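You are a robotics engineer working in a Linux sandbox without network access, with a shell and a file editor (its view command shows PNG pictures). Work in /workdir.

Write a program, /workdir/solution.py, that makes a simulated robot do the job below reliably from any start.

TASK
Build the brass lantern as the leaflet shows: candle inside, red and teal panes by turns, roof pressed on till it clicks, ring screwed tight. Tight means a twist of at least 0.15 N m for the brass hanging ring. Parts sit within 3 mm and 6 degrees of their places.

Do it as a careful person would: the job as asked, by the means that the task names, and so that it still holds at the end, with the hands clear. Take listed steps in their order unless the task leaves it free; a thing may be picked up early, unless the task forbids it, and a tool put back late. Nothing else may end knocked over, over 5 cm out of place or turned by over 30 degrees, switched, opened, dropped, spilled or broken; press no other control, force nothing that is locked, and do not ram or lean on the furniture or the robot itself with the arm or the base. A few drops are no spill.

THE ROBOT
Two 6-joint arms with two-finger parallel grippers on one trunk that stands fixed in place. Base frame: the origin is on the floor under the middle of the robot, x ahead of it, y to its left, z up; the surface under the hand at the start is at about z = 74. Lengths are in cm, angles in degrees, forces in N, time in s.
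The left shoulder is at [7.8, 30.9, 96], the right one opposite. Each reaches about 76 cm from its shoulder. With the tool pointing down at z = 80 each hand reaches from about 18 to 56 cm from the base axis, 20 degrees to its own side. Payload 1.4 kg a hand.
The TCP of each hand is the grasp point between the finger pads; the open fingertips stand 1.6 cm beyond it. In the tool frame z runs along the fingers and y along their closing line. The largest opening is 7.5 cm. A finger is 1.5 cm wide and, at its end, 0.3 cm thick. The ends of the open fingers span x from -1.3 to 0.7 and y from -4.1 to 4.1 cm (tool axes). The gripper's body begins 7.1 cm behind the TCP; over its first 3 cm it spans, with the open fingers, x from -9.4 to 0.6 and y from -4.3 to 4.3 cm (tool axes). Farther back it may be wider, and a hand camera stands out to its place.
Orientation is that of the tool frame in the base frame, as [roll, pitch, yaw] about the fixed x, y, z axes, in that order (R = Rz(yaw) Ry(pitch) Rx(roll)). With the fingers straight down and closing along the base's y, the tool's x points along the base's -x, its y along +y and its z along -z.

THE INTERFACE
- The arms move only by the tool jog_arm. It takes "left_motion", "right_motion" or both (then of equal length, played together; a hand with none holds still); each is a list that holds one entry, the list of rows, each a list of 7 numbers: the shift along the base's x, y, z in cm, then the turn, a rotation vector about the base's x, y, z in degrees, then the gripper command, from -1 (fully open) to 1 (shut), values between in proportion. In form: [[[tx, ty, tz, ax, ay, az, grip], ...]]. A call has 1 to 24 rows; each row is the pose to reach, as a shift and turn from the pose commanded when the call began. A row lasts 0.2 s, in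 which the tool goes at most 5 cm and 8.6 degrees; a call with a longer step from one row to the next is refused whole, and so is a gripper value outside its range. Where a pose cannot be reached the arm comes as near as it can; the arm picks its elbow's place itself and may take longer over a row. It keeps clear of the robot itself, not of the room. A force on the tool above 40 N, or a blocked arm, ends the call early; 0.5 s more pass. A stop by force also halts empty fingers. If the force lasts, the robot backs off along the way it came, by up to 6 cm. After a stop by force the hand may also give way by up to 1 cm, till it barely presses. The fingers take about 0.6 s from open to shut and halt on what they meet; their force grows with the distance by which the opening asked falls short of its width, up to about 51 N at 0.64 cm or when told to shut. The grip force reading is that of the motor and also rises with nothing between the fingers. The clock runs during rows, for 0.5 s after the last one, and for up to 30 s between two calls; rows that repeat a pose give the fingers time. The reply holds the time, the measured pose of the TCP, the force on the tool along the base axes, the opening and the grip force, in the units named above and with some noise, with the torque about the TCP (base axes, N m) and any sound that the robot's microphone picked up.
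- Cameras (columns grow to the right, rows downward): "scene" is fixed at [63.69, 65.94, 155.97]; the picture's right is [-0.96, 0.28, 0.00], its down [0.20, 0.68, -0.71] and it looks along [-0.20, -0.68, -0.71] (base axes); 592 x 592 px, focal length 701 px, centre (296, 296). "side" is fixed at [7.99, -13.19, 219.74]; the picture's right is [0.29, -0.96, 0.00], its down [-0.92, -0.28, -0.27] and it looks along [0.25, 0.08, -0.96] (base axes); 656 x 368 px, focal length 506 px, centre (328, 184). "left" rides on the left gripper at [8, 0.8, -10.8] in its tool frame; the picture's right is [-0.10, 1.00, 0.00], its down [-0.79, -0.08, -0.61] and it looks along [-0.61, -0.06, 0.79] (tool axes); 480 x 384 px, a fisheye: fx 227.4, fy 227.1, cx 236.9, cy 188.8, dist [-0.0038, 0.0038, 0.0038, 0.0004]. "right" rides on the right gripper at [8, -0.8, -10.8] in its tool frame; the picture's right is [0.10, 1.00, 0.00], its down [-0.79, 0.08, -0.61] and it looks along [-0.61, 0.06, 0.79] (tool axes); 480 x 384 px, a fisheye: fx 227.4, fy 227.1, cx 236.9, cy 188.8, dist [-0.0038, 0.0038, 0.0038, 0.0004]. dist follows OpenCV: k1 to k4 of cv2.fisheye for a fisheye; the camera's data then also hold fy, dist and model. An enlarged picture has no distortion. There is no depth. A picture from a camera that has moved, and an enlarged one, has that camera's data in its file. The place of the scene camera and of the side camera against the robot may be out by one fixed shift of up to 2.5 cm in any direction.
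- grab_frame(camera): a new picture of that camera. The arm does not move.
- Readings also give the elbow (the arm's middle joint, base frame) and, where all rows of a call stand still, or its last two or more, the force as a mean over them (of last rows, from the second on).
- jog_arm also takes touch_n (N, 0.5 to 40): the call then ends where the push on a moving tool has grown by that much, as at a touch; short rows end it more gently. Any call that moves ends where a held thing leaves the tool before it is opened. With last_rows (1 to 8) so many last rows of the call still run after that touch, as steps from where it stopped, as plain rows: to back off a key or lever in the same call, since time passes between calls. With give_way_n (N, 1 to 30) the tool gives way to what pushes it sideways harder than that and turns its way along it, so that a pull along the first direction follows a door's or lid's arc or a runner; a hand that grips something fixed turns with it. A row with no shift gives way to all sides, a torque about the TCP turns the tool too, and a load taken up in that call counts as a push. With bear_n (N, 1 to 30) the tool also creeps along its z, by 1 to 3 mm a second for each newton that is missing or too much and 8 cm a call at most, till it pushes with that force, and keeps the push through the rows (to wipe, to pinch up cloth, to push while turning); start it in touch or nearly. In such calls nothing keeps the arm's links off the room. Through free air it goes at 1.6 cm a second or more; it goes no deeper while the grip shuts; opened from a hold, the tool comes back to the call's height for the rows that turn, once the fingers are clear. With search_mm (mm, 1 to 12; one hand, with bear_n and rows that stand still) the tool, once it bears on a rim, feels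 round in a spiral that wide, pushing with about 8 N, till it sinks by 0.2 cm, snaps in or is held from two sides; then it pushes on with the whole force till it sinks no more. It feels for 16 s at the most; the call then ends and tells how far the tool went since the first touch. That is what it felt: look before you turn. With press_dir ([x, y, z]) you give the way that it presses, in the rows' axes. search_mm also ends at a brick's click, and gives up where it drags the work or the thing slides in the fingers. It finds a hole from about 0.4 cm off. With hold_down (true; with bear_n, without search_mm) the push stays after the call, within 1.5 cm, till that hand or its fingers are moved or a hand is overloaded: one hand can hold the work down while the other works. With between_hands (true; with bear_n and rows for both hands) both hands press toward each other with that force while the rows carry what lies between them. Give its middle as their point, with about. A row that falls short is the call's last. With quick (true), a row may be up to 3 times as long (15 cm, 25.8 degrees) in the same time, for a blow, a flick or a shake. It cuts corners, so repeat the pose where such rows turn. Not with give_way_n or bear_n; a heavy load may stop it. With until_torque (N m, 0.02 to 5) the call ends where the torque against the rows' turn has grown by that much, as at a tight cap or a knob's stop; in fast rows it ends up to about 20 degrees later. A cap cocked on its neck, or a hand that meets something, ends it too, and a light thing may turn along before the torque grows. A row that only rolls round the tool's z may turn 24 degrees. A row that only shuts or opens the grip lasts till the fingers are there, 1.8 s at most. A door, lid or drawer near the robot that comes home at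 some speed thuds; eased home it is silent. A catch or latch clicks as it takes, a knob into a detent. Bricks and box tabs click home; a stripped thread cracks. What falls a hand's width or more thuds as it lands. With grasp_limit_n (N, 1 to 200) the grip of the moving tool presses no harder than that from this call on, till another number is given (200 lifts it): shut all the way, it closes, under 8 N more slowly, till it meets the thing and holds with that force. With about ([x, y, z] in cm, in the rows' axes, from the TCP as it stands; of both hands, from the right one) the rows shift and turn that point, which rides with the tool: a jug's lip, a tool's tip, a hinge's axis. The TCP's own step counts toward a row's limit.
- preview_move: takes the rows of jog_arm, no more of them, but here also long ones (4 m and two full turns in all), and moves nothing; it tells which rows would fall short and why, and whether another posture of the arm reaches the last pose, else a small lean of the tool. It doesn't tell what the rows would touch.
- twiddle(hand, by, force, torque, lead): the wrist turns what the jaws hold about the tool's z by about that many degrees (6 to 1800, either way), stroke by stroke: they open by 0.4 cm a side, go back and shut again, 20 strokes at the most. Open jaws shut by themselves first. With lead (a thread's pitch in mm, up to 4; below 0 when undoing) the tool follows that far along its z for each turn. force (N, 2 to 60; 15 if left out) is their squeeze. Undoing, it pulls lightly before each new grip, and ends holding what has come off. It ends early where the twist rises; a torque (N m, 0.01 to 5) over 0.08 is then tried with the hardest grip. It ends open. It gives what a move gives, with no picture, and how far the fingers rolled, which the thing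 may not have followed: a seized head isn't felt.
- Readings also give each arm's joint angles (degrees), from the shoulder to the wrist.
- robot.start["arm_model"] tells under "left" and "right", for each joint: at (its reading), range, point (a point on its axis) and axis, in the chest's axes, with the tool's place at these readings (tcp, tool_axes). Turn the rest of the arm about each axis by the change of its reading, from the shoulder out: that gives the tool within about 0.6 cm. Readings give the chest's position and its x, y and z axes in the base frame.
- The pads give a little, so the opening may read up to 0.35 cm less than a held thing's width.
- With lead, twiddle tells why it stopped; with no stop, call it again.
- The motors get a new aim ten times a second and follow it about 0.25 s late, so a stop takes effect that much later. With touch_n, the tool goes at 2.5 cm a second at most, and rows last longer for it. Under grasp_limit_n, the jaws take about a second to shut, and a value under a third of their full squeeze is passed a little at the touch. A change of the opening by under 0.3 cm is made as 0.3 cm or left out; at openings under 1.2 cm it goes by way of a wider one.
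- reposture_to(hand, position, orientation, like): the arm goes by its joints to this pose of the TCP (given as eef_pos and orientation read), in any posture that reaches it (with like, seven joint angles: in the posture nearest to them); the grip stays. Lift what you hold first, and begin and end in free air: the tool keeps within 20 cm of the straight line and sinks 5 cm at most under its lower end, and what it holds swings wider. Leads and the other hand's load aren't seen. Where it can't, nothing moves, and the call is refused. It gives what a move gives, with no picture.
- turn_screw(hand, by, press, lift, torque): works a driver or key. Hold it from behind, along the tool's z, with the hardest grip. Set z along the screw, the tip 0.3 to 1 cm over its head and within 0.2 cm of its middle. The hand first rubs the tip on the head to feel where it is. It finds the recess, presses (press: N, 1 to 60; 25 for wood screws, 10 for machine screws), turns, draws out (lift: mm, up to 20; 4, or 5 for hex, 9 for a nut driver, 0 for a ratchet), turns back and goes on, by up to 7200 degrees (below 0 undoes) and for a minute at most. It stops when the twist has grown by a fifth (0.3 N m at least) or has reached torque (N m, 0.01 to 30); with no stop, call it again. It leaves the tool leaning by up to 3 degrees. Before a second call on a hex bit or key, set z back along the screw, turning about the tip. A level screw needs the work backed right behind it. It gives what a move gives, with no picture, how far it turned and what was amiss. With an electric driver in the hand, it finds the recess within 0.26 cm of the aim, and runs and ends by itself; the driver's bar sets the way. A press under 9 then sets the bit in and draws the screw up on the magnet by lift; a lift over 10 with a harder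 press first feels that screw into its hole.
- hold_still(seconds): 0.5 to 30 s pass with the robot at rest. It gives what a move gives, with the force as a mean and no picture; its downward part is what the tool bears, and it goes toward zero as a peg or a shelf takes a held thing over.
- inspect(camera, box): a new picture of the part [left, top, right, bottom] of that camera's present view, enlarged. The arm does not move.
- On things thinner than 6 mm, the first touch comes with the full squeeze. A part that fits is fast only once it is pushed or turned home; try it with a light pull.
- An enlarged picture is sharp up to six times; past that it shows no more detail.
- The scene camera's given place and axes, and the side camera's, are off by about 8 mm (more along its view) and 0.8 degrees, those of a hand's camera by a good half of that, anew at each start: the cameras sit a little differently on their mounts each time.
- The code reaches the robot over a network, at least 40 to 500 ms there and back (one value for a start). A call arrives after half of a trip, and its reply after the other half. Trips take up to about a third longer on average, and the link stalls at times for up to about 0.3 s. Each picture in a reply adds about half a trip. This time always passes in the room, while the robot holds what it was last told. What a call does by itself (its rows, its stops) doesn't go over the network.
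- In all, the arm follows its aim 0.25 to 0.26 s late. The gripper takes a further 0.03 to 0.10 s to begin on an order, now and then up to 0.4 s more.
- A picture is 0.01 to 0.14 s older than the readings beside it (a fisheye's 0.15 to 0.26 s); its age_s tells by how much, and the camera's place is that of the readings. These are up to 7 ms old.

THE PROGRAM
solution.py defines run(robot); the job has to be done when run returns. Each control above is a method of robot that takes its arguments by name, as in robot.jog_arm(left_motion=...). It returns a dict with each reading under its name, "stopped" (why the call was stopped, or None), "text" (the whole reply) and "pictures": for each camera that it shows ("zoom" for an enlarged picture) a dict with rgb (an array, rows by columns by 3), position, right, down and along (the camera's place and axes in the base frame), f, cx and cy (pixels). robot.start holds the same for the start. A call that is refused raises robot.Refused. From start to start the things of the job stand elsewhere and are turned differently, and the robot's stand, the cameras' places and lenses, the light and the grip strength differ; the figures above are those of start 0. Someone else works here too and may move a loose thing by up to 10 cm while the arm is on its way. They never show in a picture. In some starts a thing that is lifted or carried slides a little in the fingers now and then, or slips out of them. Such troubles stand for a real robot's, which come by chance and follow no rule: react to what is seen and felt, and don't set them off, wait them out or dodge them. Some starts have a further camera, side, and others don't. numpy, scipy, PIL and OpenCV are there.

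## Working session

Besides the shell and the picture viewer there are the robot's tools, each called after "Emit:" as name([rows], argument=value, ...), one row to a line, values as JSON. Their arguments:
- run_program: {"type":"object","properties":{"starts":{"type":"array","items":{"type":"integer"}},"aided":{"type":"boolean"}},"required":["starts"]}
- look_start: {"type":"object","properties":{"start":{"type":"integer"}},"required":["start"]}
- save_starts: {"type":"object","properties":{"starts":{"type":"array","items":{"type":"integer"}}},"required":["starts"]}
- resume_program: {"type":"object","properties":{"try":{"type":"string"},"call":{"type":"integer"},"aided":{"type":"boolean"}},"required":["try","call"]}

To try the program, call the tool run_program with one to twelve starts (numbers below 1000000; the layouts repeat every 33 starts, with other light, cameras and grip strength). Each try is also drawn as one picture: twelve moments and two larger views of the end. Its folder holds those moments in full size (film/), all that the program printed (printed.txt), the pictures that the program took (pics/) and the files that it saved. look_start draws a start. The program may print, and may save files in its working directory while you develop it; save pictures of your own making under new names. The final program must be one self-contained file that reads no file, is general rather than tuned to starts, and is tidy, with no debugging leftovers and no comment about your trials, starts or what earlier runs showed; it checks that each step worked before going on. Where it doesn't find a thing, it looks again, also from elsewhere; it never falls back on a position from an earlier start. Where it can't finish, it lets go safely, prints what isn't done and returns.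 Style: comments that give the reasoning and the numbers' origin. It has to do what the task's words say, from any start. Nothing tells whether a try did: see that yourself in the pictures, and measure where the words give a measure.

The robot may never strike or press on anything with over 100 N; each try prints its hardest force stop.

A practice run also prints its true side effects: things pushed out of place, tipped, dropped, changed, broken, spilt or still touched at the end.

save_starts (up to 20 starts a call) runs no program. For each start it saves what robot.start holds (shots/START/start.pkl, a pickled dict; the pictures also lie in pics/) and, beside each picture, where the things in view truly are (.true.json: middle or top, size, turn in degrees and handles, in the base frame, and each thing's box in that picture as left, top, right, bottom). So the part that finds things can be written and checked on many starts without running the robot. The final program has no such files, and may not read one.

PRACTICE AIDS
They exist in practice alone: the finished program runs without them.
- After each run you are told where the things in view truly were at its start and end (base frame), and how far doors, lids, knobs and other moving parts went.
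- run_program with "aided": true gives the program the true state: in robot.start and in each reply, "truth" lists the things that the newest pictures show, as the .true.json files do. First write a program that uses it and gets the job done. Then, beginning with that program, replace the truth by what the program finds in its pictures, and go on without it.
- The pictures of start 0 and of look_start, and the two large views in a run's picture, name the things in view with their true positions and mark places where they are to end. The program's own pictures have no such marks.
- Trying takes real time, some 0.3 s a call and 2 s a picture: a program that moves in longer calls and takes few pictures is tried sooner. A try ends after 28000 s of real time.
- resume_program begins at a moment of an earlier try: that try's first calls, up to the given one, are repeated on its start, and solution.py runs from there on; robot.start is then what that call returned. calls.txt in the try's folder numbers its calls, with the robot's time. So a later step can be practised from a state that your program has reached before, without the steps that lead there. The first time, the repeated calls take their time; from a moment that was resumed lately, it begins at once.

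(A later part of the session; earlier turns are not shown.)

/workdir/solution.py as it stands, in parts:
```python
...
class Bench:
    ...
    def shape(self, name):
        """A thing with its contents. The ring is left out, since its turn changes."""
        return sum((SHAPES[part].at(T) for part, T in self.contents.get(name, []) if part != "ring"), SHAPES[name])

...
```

Emit:
run_program(starts=[32,53,54,55,56,57,58,59,60,61,62,63])

```text
start 32: the program ran to its end; ended at 731 s after 523 calls; force stops 0; side effects: none; picture: runs/027_start32/film.png
truly, at the start (base frame, cm): brass lantern frame middle [60.1, 8.3, 79.6], turned -162.0 degrees; short battery candle middle [39.9, -28.5, 78.3], turned 149.0 degrees; red glass pane middle [43.5, 42.1, 79.4], turned -87.0 degrees; teal glass pane middle [53.5, 42.7, 79.4], turned -87.0 degrees; red glass pane middle [43.9, 34.2, 79.4], turned -87.0 degrees; teal glass pane middle [53.9, 34.7, 79.4], turned -87.0 degrees; red glass pane middle [44.4, 26.2, 79.4], turned -87.0 degrees; teal glass pane middle [54.4, 26.7, 79.4], turned -87.0 degrees; red glass bead middle [35.8, 6.7, 75.2], turned 179.0 degrees; brass lantern roof middle [58.1, -17.4, 79.3], turned -75.0 degrees; brass hanging ring middle [60.3, -36.4, 76.6], turned -87.0 degrees; pane rack middle [48.9, 34.4, 75.1], turned -87.0 degrees
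truly, at the end (base frame, cm): brass lantern frame middle [49.2, 3.0, 79.6], turned 160.0 degrees; short battery candle middle [49.2, 3.1, 80.1], turned 160.0 degrees; red glass pane middle [52.9, -1.5, 80.4], turned -140.0 degrees; teal glass pane middle [54.9, 4.0, 80.4], turned -80.0 degrees; red glass pane middle [43.4, 2.1, 80.4], turned -80.0 degrees; teal glass pane middle [47.2, -2.5, 80.4], turned 160.0 degrees; red glass pane middle [51.3, 8.5, 80.4], turned 160.0 degrees; teal glass pane middle [45.4, 7.4, 80.4], turned -140.0 degrees; red glass bead middle [49.2, 2.9, 93.3], turned -171.0 degrees; brass lantern roof middle [49.2, 3.0, 89.9], turned -20.0 degrees; brass hanging ring middle [49.2, 3.0, 97.1], turned -84.0 degrees; pane rack middle [48.9, 34.4, 75.1], turned -87.0 degrees
Trying again: the frame isn't where it was
The lantern is built.

start 53: the program ran to its end; ended at 739 s after 520 calls; force stops 0; side effects: none; picture: runs/027_start53/film.png
truly, at the start (base frame, cm): brass lantern frame middle [46.2, -4.4, 79.6], turned -96.0 degrees; short battery candle middle [30.9, -2.5, 78.3], turned 17.0 degrees; red glass pane middle [52.8, 36.0, 79.4], turned -123.0 degrees; teal glass pane middle [61.1, 30.5, 79.4], turned -123.0 degrees; red glass pane middle [48.4, 29.3, 79.4], turned -123.0 degrees; teal glass pane middle [56.7, 23.8, 79.4], turned -123.0 degrees; red glass pane middle [44.0, 22.6, 79.4], turned -123.0 degrees; teal glass pane middle [52.3, 17.1, 79.4], turned -123.0 degrees; red glass bead middle [50.3, -42.3, 75.2], turned 170.0 degrees; brass lantern roof middle [47.5, -25.4, 79.3], turned 67.0 degrees; brass hanging ring middle [32.0, -37.4, 76.6], turned -59.0 degrees; pane rack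 middle [52.6, 26.6, 75.1], turned -123.0 degrees; fox lid middle [33.0, 82.0, 75.8], turned -84.0 degrees
truly, at the end (base frame, cm): brass lantern frame middle [45.2, -0.8, 79.6], turned -88.0 degrees; short battery candle middle [45.2, -0.9, 80.1], turned -20.0 degrees; red glass pane middle [48.2, -5.7, 80.4], turned -148.0 degrees; teal glass pane middle [51.0, -0.6, 80.4], turned -88.0 degrees; red glass pane middle [39.4, -1.0, 80.4], turned -88.0 degrees; teal glass pane middle [42.5, -5.9, 80.4], turned 152.0 degrees; red glass pane middle [47.9, 4.3, 80.4], turned 151.0 degrees; teal glass pane middle [42.1, 4.0, 80.4], turned -148.0 degrees; red glass bead middle [45.2, -0.8, 93.3], turned -162.0 degrees; brass lantern roof middle [45.2, -0.8, 89.9], turned 92.0 degrees; brass hanging ring middle [45.2, -0.8, 97.1], turned 11.0 degrees; pane rack middle [52.5, 26.6, 75.1], turned -123.0 degrees
The lantern is built.

start 54: the program ran to its end; ended at 725 s after 508 calls; force stops 0; side effects: none; picture: runs/027_start54/film.png
truly, at the start (base frame, cm): brass lantern frame middle [37.2, 10.9, 79.6], turned 163.0 degrees; short battery candle middle [35.7, -10.8, 78.3], turned 129.0 degrees; red glass pane middle [36.5, 45.9, 79.4], turned -79.0 degrees; teal glass pane middle [46.3, 47.7, 79.4], turned -79.0 degrees; red glass pane middle [37.9, 38.0, 79.4], turned -79.0 degrees; teal glass pane middle [47.8, 39.8, 79.4], turned -79.0 degrees; red glass pane middle [39.4, 30.1, 79.4], turned -79.0 degrees; teal glass pane middle [49.2, 32.0, 79.4], turned -79.0 degrees; red glass bead middle [31.4, -18.0, 75.2], turned -101.0 degrees; brass lantern roof middle [57.5, -15.2, 79.3], turned 91.0 degrees; brass hanging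 ring middle [55.8, -30.0, 76.6], turned 176.0 degrees; pane rack middle [42.9, 38.9, 75.1], turned -79.0 degrees
truly, at the end (base frame, cm): brass lantern frame middle [38.5, 10.6, 79.6], turned 171.0 degrees; short battery candle middle [38.5, 10.6, 80.1], turned 120.0 degrees; red glass pane middle [43.0, 7.0, 80.4], turned -129.0 degrees; teal glass pane middle [43.8, 12.7, 80.4], turned -69.0 degrees; red glass pane middle [33.0, 8.6, 80.4], turned -69.0 degrees; teal glass pane middle [37.5, 4.9, 80.4], turned 171.0 degrees; red glass pane middle [39.4, 16.3, 80.4], turned 171.0 degrees; teal glass pane middle [34.0, 14.2, 80.4], turned -129.0 degrees; red glass bead middle [38.5, 10.6, 93.3], turned -97.0 degrees; brass lantern roof middle [38.5, 10.6, 89.9], turned 111.0 degrees; brass hanging ring middle [38.5, 10.6, 97.1], turned -142.0 degrees; pane rack middle [42.8, 38.9, 75.1], turned -80.0 degrees
The lantern is built.

start 55: the program ran to its end; ended at 764 s after 488 calls; force stops 0; side effects: none; picture: runs/027_start55/film.png
truly, at the start (base frame, cm): brass lantern frame middle [41.0, 8.4, 79.6], turned 174.0 degrees; short battery candle middle [33.2, -23.6, 78.3], turned -73.0 degrees; red glass pane middle [40.6, 44.8, 79.4], turned -92.0 degrees; teal glass pane middle [50.6, 44.4, 79.4], turned -92.0 degrees; red glass pane middle [40.3, 36.8, 79.4], turned -92.0 degrees; teal glass pane middle [50.3, 36.4, 79.4], turned -92.0 degrees; red glass pane middle [40.0, 28.8, 79.4], turned -92.0 degrees; teal glass pane middle [50.0, 28.5, 79.4], turned -92.0 degrees; red glass bead middle [58.8, -27.3, 75.2], turned -157.0 degrees; brass lantern roof middle [52.5, -14.6, 79.3], turned 168.0 degrees; brass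 hanging ring middle [44.4, -28.2, 76.6], turned 154.0 degrees; pane rack middle [45.3, 36.6, 75.1], turned -92.0 degrees
truly, at the end (base frame, cm): brass lantern frame middle [41.0, 8.5, 79.6], turned 170.0 degrees; short battery candle middle [41.1, 8.4, 80.1], turned -64.0 degrees; red glass pane middle [45.5, 4.8, 80.4], turned -130.0 degrees; teal glass pane middle [46.4, 10.5, 80.4], turned -70.0 degrees; red glass pane middle [35.5, 6.5, 80.4], turned -70.0 degrees; teal glass pane middle [40.0, 2.7, 80.4], turned 171.0 degrees; red glass pane middle [42.1, 14.2, 80.4], turned 170.0 degrees; teal glass pane middle [36.6, 12.1, 80.4], turned -130.0 degrees; red glass bead middle [41.1, 8.4, 93.3], turned -136.0 degrees; brass lantern roof middle [41.0, 8.5, 89.9], turned 170.0 degrees; brass hanging ring middle [41.0, 8.5, 97.1], turned -144.0 degrees; pane rack middle [45.3, 36.6, 75.1], turned -92.0 degrees
The lantern is built.

start 56: the program ran to its end; ended at 885 s after 522 calls; force stops 0; side effects: none; picture: runs/027_start56/film.png
truly, at the start (base frame, cm): brass lantern frame middle [64.6, -3.3, 79.6], turned 29.0 degrees; short battery candle middle [49.5, -39.0, 78.3], turned 46.0 degrees; red glass pane middle [45.0, 33.7, 79.4], turned -83.0 degrees; teal glass pane middle [55.0, 34.9, 79.4], turned -83.0 degrees; red glass pane middle [46.0, 25.8, 79.4], turned -83.0 degrees; teal glass pane middle [55.9, 26.9, 79.4], turned -83.0 degrees; red glass pane middle [46.9, 17.8, 79.4], turned -83.0 degrees; teal glass pane middle [56.9, 19.0, 79.4], turned -83.0 degrees; red glass bead middle [47.7, 0.2, 75.2], turned -99.0 degrees; brass lantern roof middle [65.9, -26.8, 79.3], turned -47.0 degrees; brass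 hanging ring middle [45.6, -46.3, 76.6], turned 49.0 degrees; pane rack middle [50.9, 26.3, 75.1], turned -83.0 degrees; fox lid middle [43.0, 82.0, 75.8], turned -84.0 degrees
truly, at the end (base frame, cm): brass lantern frame middle [46.3, 0.8, 79.6], turned 45.0 degrees; short battery candle middle [46.3, 0.8, 80.1], turned 81.0 degrees; red glass pane middle [50.3, -3.3, 80.4], turned -135.0 degrees; teal glass pane middle [51.8, 2.4, 80.4], turned -75.0 degrees; red glass pane middle [40.6, -0.6, 80.4], turned -75.0 degrees; teal glass pane middle [44.7, -4.7, 80.4], turned 165.0 degrees; red glass pane middle [47.7, 6.4, 80.4], turned 165.0 degrees; teal glass pane middle [42.1, 4.9, 80.4], turned -135.0 degrees; red glass bead middle [46.3, 0.9, 93.3], turned -98.0 degrees; brass lantern roof middle [46.3, 0.8, 89.9], turned -15.0 degrees; brass hanging ring middle [46.3, 0.8, 97.1], turned 103.0 degrees; pane rack middle [50.9, 26.3, 75.1], turned -83.0 degrees
The lantern is built.

start 57: the program ran to its end; ended at 726 s after 486 calls; force stops 0; side effects: none; picture: runs/027_start57/film.png
truly, at the start (base frame, cm): brass lantern frame middle [42.6, 4.4, 79.6], turned 8.0 degrees; short battery candle middle [32.7, -19.7, 78.3], turned 119.0 degrees; red glass pane middle [47.9, 35.0, 79.4], turned -85.0 degrees; teal glass pane middle [57.9, 35.9, 79.4], turned -85.0 degrees; red glass pane middle [48.6, 27.0, 79.4], turned -85.0 degrees; teal glass pane middle [58.6, 27.9, 79.4], turned -85.0 degrees; red glass pane middle [49.3, 19.1, 79.4], turned -85.0 degrees; teal glass pane middle [59.2, 19.9, 79.4], turned -85.0 degrees; red glass bead middle [57.5, -41.7, 75.2], turned 155.0 degrees; brass lantern roof middle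 [49.6, -24.8, 79.3], turned 176.0 degrees; brass hanging ring middle [37.6, -38.5, 76.6], turned 28.0 degrees; pane rack middle [53.6, 27.5, 75.1], turned -85.0 degrees
truly, at the end (base frame, cm): brass lantern frame middle [42.4, 5.1, 79.6], turned -23.0 degrees; short battery candle middle [42.5, 5.1, 80.1], turned 110.0 degrees; red glass pane middle [40.2, -0.3, 80.4], turned 157.0 degrees; teal glass pane middle [45.9, 0.5, 80.4], turned -143.0 degrees; red glass pane middle [39.0, 9.7, 80.4], turned -142.0 degrees; teal glass pane middle [36.7, 4.4, 80.4], turned -83.0 degrees; red glass pane middle [48.2, 5.8, 80.4], turned -82.0 degrees; teal glass pane middle [44.7, 10.5, 80.4], turned 157.0 degrees; red glass bead middle [42.4, 5.1, 93.3], turned -168.0 degrees; brass lantern roof middle [42.4, 5.1, 89.9], turned -143.0 degrees; brass hanging ring middle [42.4, 5.1, 97.1], turned 14.0 degrees; pane rack middle [53.5, 27.5, 75.1], turned -85.0 degrees
The lantern is built.

start 58: the program ran to its end; ended at 822 s after 518 calls; force stops 0; side effects: none; picture: runs/027_start58/film.png
truly, at the start (base frame, cm): brass lantern frame middle [61.9, 4.7, 79.6], turned -6.0 degrees; short battery candle middle [35.9, -33.6, 78.3], turned -137.0 degrees; red glass pane middle [35.0, 35.0, 79.4], turned -84.0 degrees; teal glass pane middle [44.9, 36.1, 79.4], turned -84.0 degrees; red glass pane middle [35.9, 27.1, 79.4], turned -84.0 degrees; teal glass pane middle [45.8, 28.2, 79.4], turned -84.0 degrees; red glass pane middle [36.8, 19.1, 79.4], turned -84.0 degrees; teal glass pane middle [46.7, 20.2, 79.4], turned -84.0 degrees; red glass bead middle [45.1, 6.7, 75.2], turned -14.0 degrees; brass lantern roof middle [58.4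, -20.8, 79.3], turned -157.0 degrees; brass hanging ring middle [56.2, -36.6, 76.6], turned -58.0 degrees; pane rack middle [40.9, 27.6, 75.1], turned -84.0 degrees
truly, at the end (base frame, cm): brass lantern frame middle [45.5, 1.4, 79.6], turned -19.0 degrees; short battery candle middle [45.5, 1.4, 80.1], turned -122.0 degrees; red glass pane middle [49.3, -3.0, 80.4], turned -139.0 degrees; teal glass pane middle [51.2, 2.5, 80.4], turned -79.0 degrees; red glass pane middle [39.8, 0.2, 80.4], turned -79.0 degrees; teal glass pane middle [43.6, -4.1, 80.4], turned 161.0 degrees; red glass pane middle [47.4, 6.8, 80.4], turned 161.0 degrees; teal glass pane middle [41.7, 5.8, 80.4], turned -139.0 degrees; red glass bead middle [45.5, 1.3, 93.3], turned -30.0 degrees; brass lantern roof middle [45.5, 1.4, 89.9], turned -139.0 degrees; brass hanging ring middle [45.5, 1.4, 97.1], turned -81.0 degrees; pane rack middle [40.8, 27.6, 75.1], turned -84.0 degrees
Trying again: the bead isn't where it was
The lantern is built.

start 59: the program ran to its end; ended at 930 s after 526 calls; force stops 0; side effects: none; picture: runs/027_start59/film.png
truly, at the start (base frame, cm): brass lantern frame middle [52.3, 1.2, 79.6], turned -148.0 degrees; short battery candle middle [37.4, -20.1, 78.3], turned 93.0 degrees; red glass pane middle [37.8, 37.8, 79.4], turned -105.0 degrees; teal glass pane middle [47.5, 35.2, 79.4], turned -105.0 degrees; red glass pane middle [35.7, 30.1, 79.4], turned -105.0 degrees; teal glass pane middle [45.4, 27.5, 79.4], turned -105.0 degrees; red glass pane middle [33.6, 22.4, 79.4], turned -105.0 degrees; teal glass pane middle [43.3, 19.8, 79.4], turned -105.0 degrees; red glass bead middle [57.7, -34.7, 75.2], turned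 -167.0 degrees; brass lantern roof middle [57.0, -21.4, 79.3], turned 84.0 degrees; brass hanging ring middle [35.0, -40.6, 76.6], turned -133.0 degrees; pane rack middle [40.5, 28.8, 75.1], turned -105.0 degrees
truly, at the end (base frame, cm): brass lantern frame middle [47.8, 2.8, 79.6], turned -164.0 degrees; short battery candle middle [47.8, 2.7, 80.1], turned 64.0 degrees; red glass pane middle [49.4, -2.7, 80.4], turned -164.0 degrees; teal glass pane middle [53.5, 1.5, 80.4], turned -104.0 degrees; red glass pane middle [42.1, 4.3, 80.4], turned -104.0 degrees; teal glass pane middle [43.7, -1.3, 80.4], turned 136.0 degrees; red glass pane middle [51.9, 7.0, 80.4], turned 136.0 degrees; teal glass pane middle [46.2, 8.4, 80.4], turned -164.0 degrees; red glass bead middle [47.8, 2.8, 93.3], turned -168.0 degrees; brass lantern roof middle [47.8, 2.8, 89.9], turned 76.0 degrees; brass hanging ring middle [47.8, 2.8, 97.1], turned -107.0 degrees; pane rack middle [40.5, 28.8, 75.1], turned -105.0 degrees
The lantern is built.

start 60: the program ran to its end; ended at 783 s after 504 calls; force stops 0; side effects: none; picture: runs/027_start60/film.png
truly, at the start (base frame, cm): brass lantern frame middle [32.7, 2.7, 79.6], turned -20.0 degrees; short battery candle middle [28.4, -26.6, 78.3], turned 46.0 degrees; red glass pane middle [42.5, 40.7, 79.4], turned -104.0 degrees; teal glass pane middle [52.2, 38.3, 79.4], turned -104.0 degrees; red glass pane middle [40.6, 32.9, 79.4], turned -104.0 degrees; teal glass pane middle [50.3, 30.5, 79.4], turned -104.0 degrees; red glass pane middle [38.7, 25.2, 79.4], turned -104.0 degrees; teal glass pane middle [48.4, 22.8, 79.4], turned -104.0 degrees; red glass bead middle [27.4, -17.4, 75.2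], turned -97.0 degrees; brass lantern roof middle [52.9, -25.1, 79.3], turned -136.0 degrees; brass hanging ring middle [50.9, -48.3, 76.6], turned -65.0 degrees; pane rack middle [45.4, 31.7, 75.1], turned -104.0 degrees; lantern leaflet middle [76.1, 15.1, 87.3], turned -88.0 degrees
truly, at the end (base frame, cm): brass lantern frame middle [40.0, 1.6, 79.6], turned -11.0 degrees; short battery candle middle [40.0, 1.5, 80.1], turned 13.0 degrees; red glass pane middle [44.3, -2.3, 80.4], turned -131.0 degrees; teal glass pane middle [45.4, 3.5, 80.4], turned -71.0 degrees; red glass pane middle [34.5, -0.4, 80.4], turned -71.0 degrees; teal glass pane middle [39.0, -4.2, 80.4], turned 169.0 degrees; red glass pane middle [41.0, 7.3, 80.4], turned 169.0 degrees; teal glass pane middle [35.6, 5.4, 80.4], turned -130.0 degrees; red glass bead middle [40.0, 1.5, 93.3], turned -123.0 degrees; brass lantern roof middle [40.0, 1.6, 89.9], turned -71.0 degrees; brass hanging ring middle [40.0, 1.6, 97.1], turned 46.0 degrees; pane rack middle [45.4, 31.7, 75.1], turned -104.0 degrees
The lantern is built.

start 61: the program ran to its end; ended at 944 s after 534 calls; force stops 0; side effects: none; picture: runs/027_start61/film.png
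truly, at the start (base frame, cm): brass lantern frame middle [50.5, 2.2, 79.6], turned -5.0 degrees; short battery candle middle [41.6, -12.9, 78.3], turned 162.0 degrees; red glass pane middle [52.1, 35.5, 79.4], turned -81.0 degrees; teal glass pane middle [62.0, 37.0, 79.4], turned -81.0 degrees; red glass pane middle [53.3, 27.6, 79.4], turned -81.0 degrees; teal glass pane middle [63.2, 29.1, 79.4], turned -81.0 degrees; red glass pane middle [54.5, 19.7, 79.4], turned -81.0 degrees; teal glass pane middle [64.4, 21.2, 79.4], turned -81.0 degrees; red glass bead middle [42.7, -35.3, 75.2], turned 66.0 degrees; brass lantern roof middle [61.4, -22.1, 79.3], turned 59.0 degrees; brass hanging ring middle [48.2, -24.4, 76.6], turned -79.0 degrees
truly, at the end (base frame, cm): brass lantern frame middle [46.0, 1.6, 79.6], turned -15.0 degrees; short battery candle middle [46.0, 1.6, 80.1], turned 148.0 degrees; red glass pane middle [50.2, -2.4, 80.4], turned -135.0 degrees; teal glass pane middle [51.6, 3.2, 80.4], turned -75.0 degrees; red glass pane middle [40.4, 0.1, 80.4], turned -75.0 degrees; teal glass pane middle [44.6, -4.0, 80.4], turned 165.0 degrees; red glass pane middle [47.4, 7.3, 80.4], turned 165.0 degrees; teal glass pane middle [41.9, 5.7, 80.4], turned -134.0 degrees; red glass bead middle [46.1, 1.6, 93.3], turned 100.0 degrees; brass lantern roof middle [46.0, 1.6, 89.9], turned 105.0 degrees; brass hanging ring middle [46.0, 1.6, 97.1], turned -79.0 degrees; pane rack middle [58.2, 28.3, 75.1], turned -81.0 degrees
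The lantern is built.

start 62: the program ran to its end; ended at 829 s after 553 calls; force stops 0; side effects: none; picture: runs/027_start62/film.png
truly, at the start (base frame, cm): brass lantern frame middle [51.6, 2.3, 79.6], turned 131.0 degrees; short battery candle middle [30.2, -18.1, 78.3], turned 74.0 degrees; red glass pane middle [25.9, 35.6, 79.4], turned -71.0 degrees; teal glass pane middle [35.4, 38.8, 79.4], turned -71.0 degrees; red glass pane middle [28.6, 28.0, 79.4], turned -71.0 degrees; teal glass pane middle [38.0, 31.3, 79.4], turned -71.0 degrees; red glass pane middle [31.2, 20.4, 79.4], turned -71.0 degrees; teal glass pane middle [40.6, 23.7, 79.4], turned -71.0 degrees; red glass bead middle [35.1, -1.6, 75.2], turned -77.0 degrees; brass lantern roof middle [43.9, -21.7, 79.3], turned 13.0 degrees; brass hanging ring middle [31.1, -36.5, 76.6], turned 62.0 degrees; pane rack middle [33.3, 29.6, 75.1], turned -71.0 degrees
truly, at the end (base frame, cm): brass lantern frame middle [34.5, 4.9, 79.6], turned 109.0 degrees; short battery candle middle [34.4, 5.0, 80.1], turned 108.0 degrees; red glass pane middle [38.8, 1.1, 80.4], turned -131.0 degrees; teal glass pane middle [39.9, 6.8, 80.4], turned -71.0 degrees; red glass pane middle [29.0, 3.0, 80.4], turned -72.0 degrees; teal glass pane middle [33.4, -0.8, 80.4], turned 168.0 degrees; red glass pane middle [35.6, 10.6, 80.4], turned 168.0 degrees; teal glass pane middle [30.1, 8.7, 80.4], turned -131.0 degrees; red glass bead middle [34.5, 4.9, 93.3], turned -72.0 degrees; brass lantern roof middle [34.5, 4.9, 89.9], turned 49.0 degrees; brass hanging ring middle [34.5, 4.9, 97.1], turned 50.0 degrees; pane rack middle [33.2, 29.6, 75.1], turned -71.0 degrees
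Trying again: the frame isn't where it was
The lantern is built.

start 63: the program ran to its end; ended at 728 s after 478 calls; force stops 0; side effects: none; picture: runs/027_start63/film.png
truly, at the start (base frame, cm): brass lantern frame middle [61.4, -5.5, 79.6], turned 69.0 degrees; short battery candle middle [55.2, -36.3, 78.3], turned -102.0 degrees; red glass pane middle [47.1, 29.1, 79.4], turned -72.0 degrees; teal glass pane middle [56.6, 32.1, 79.4], turned -72.0 degrees; red glass pane middle [49.5, 21.5, 79.4], turned -72.0 degrees; teal glass pane middle [59.1, 24.5, 79.4], turned -72.0 degrees; red glass pane middle [51.9, 13.9, 79.4], turned -72.0 degrees; teal glass pane middle [61.5, 16.9, 79.4], turned -72.0 degrees; red glass bead middle [43.1, -14.9, 75.2], turned 131.0 degrees; brass lantern roof middle [69.5, -31.6, 79.3], turned 153.0 degrees; brass hanging ring middle [46.9, -46.1, 76.6], turned -113.0 degrees; pane rack middle [54.3, 23.0, 75.1], turned -72.0 degrees
truly, at the end (base frame, cm): brass lantern frame middle [45.6, -2.5, 79.6], turned 41.0 degrees; short battery candle middle [45.7, -2.5, 80.1], turned -90.0 degrees; red glass pane middle [43.7, -8.0, 80.4], turned 161.0 degrees; teal glass pane middle [49.4, -6.8, 80.4], turned -139.0 degrees; red glass pane middle [41.7, 1.8, 80.4], turned -139.0 degrees; teal glass pane middle [39.9, -3.6, 80.4], turned -78.0 degrees; red glass pane middle [51.3, -1.3, 80.4], turned -79.0 degrees; teal glass pane middle [47.4, 3.0, 80.4], turned 161.0 degrees; red glass bead middle [45.6, -2.6, 93.3], turned 81.0 degrees; brass lantern roof middle [45.6, -2.5, 89.9], turned -139.0 degrees; brass hanging ring middle [45.6, -2.5, 97.1], turned -81.0 degrees; pane rack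 middle [54.2, 23.0, 75.1], turned -72.0 degrees
The lantern is built.
```

```bash
cd /workdir; cmp solution.py runs/027_start32/solution.py && echo same; ls runs/027_start32; tail -22 runs/027_start32/calls.txt | cut -c1-220; echo; cat runs/027_start32/printed.txt | cut -c1-200 | tail -5; python3 - <<'EOF'
import glob,cv2,numpy as np
ims=[]
for d in sorted(glob.glob('/workdir/runs/027_start*')):
    im=cv2.imread(sorted(glob.glob(d+'/film/*.png'))[-1]); h,w=im.shape[:2]
    im=cv2.resize(im[int(.12*h):int(.88*h),int(.08*w):int(.84*w)],(380,380),interpolation=cv2.INTER_CUBIC)
    cv2.putText(im,d.split('start')[1],(5,28),0,1,(0,255,255),2); ims.append(im)
cv2.imwrite('/tmp/ends_027.png',np.vstack([np.hstack(ims[i:i+4]) for i in (0,4,8)]))
EOF
```

```text
same
calls.txt
film
film.png
pics
printed.txt
solution.py
502 699.7 s jog_arm
503 700.7 s jog_arm
504 701.9 s jog_arm
505 707.3 s jog_arm
506 710.4 s jog_arm
507 710.5 s inspect
508 711.7 s jog_arm
509 714.9 s jog_arm
510 716.2 s jog_arm
511 717.2 s jog_arm
512 718.4 s jog_arm
513 720.8 s jog_arm
514 720.9 s inspect
515 721.1 s inspect
516 721.4 s inspect
517 722.0 s inspect
518 722.3 s inspect
519 722.5 s inspect
520 723.1 s preview_move
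521 725.7 s jog_arm
522 725.8 s preview_move
523 731.2 s jog_arm

Trying again: the frame isn't where it was
The lantern is built.
```

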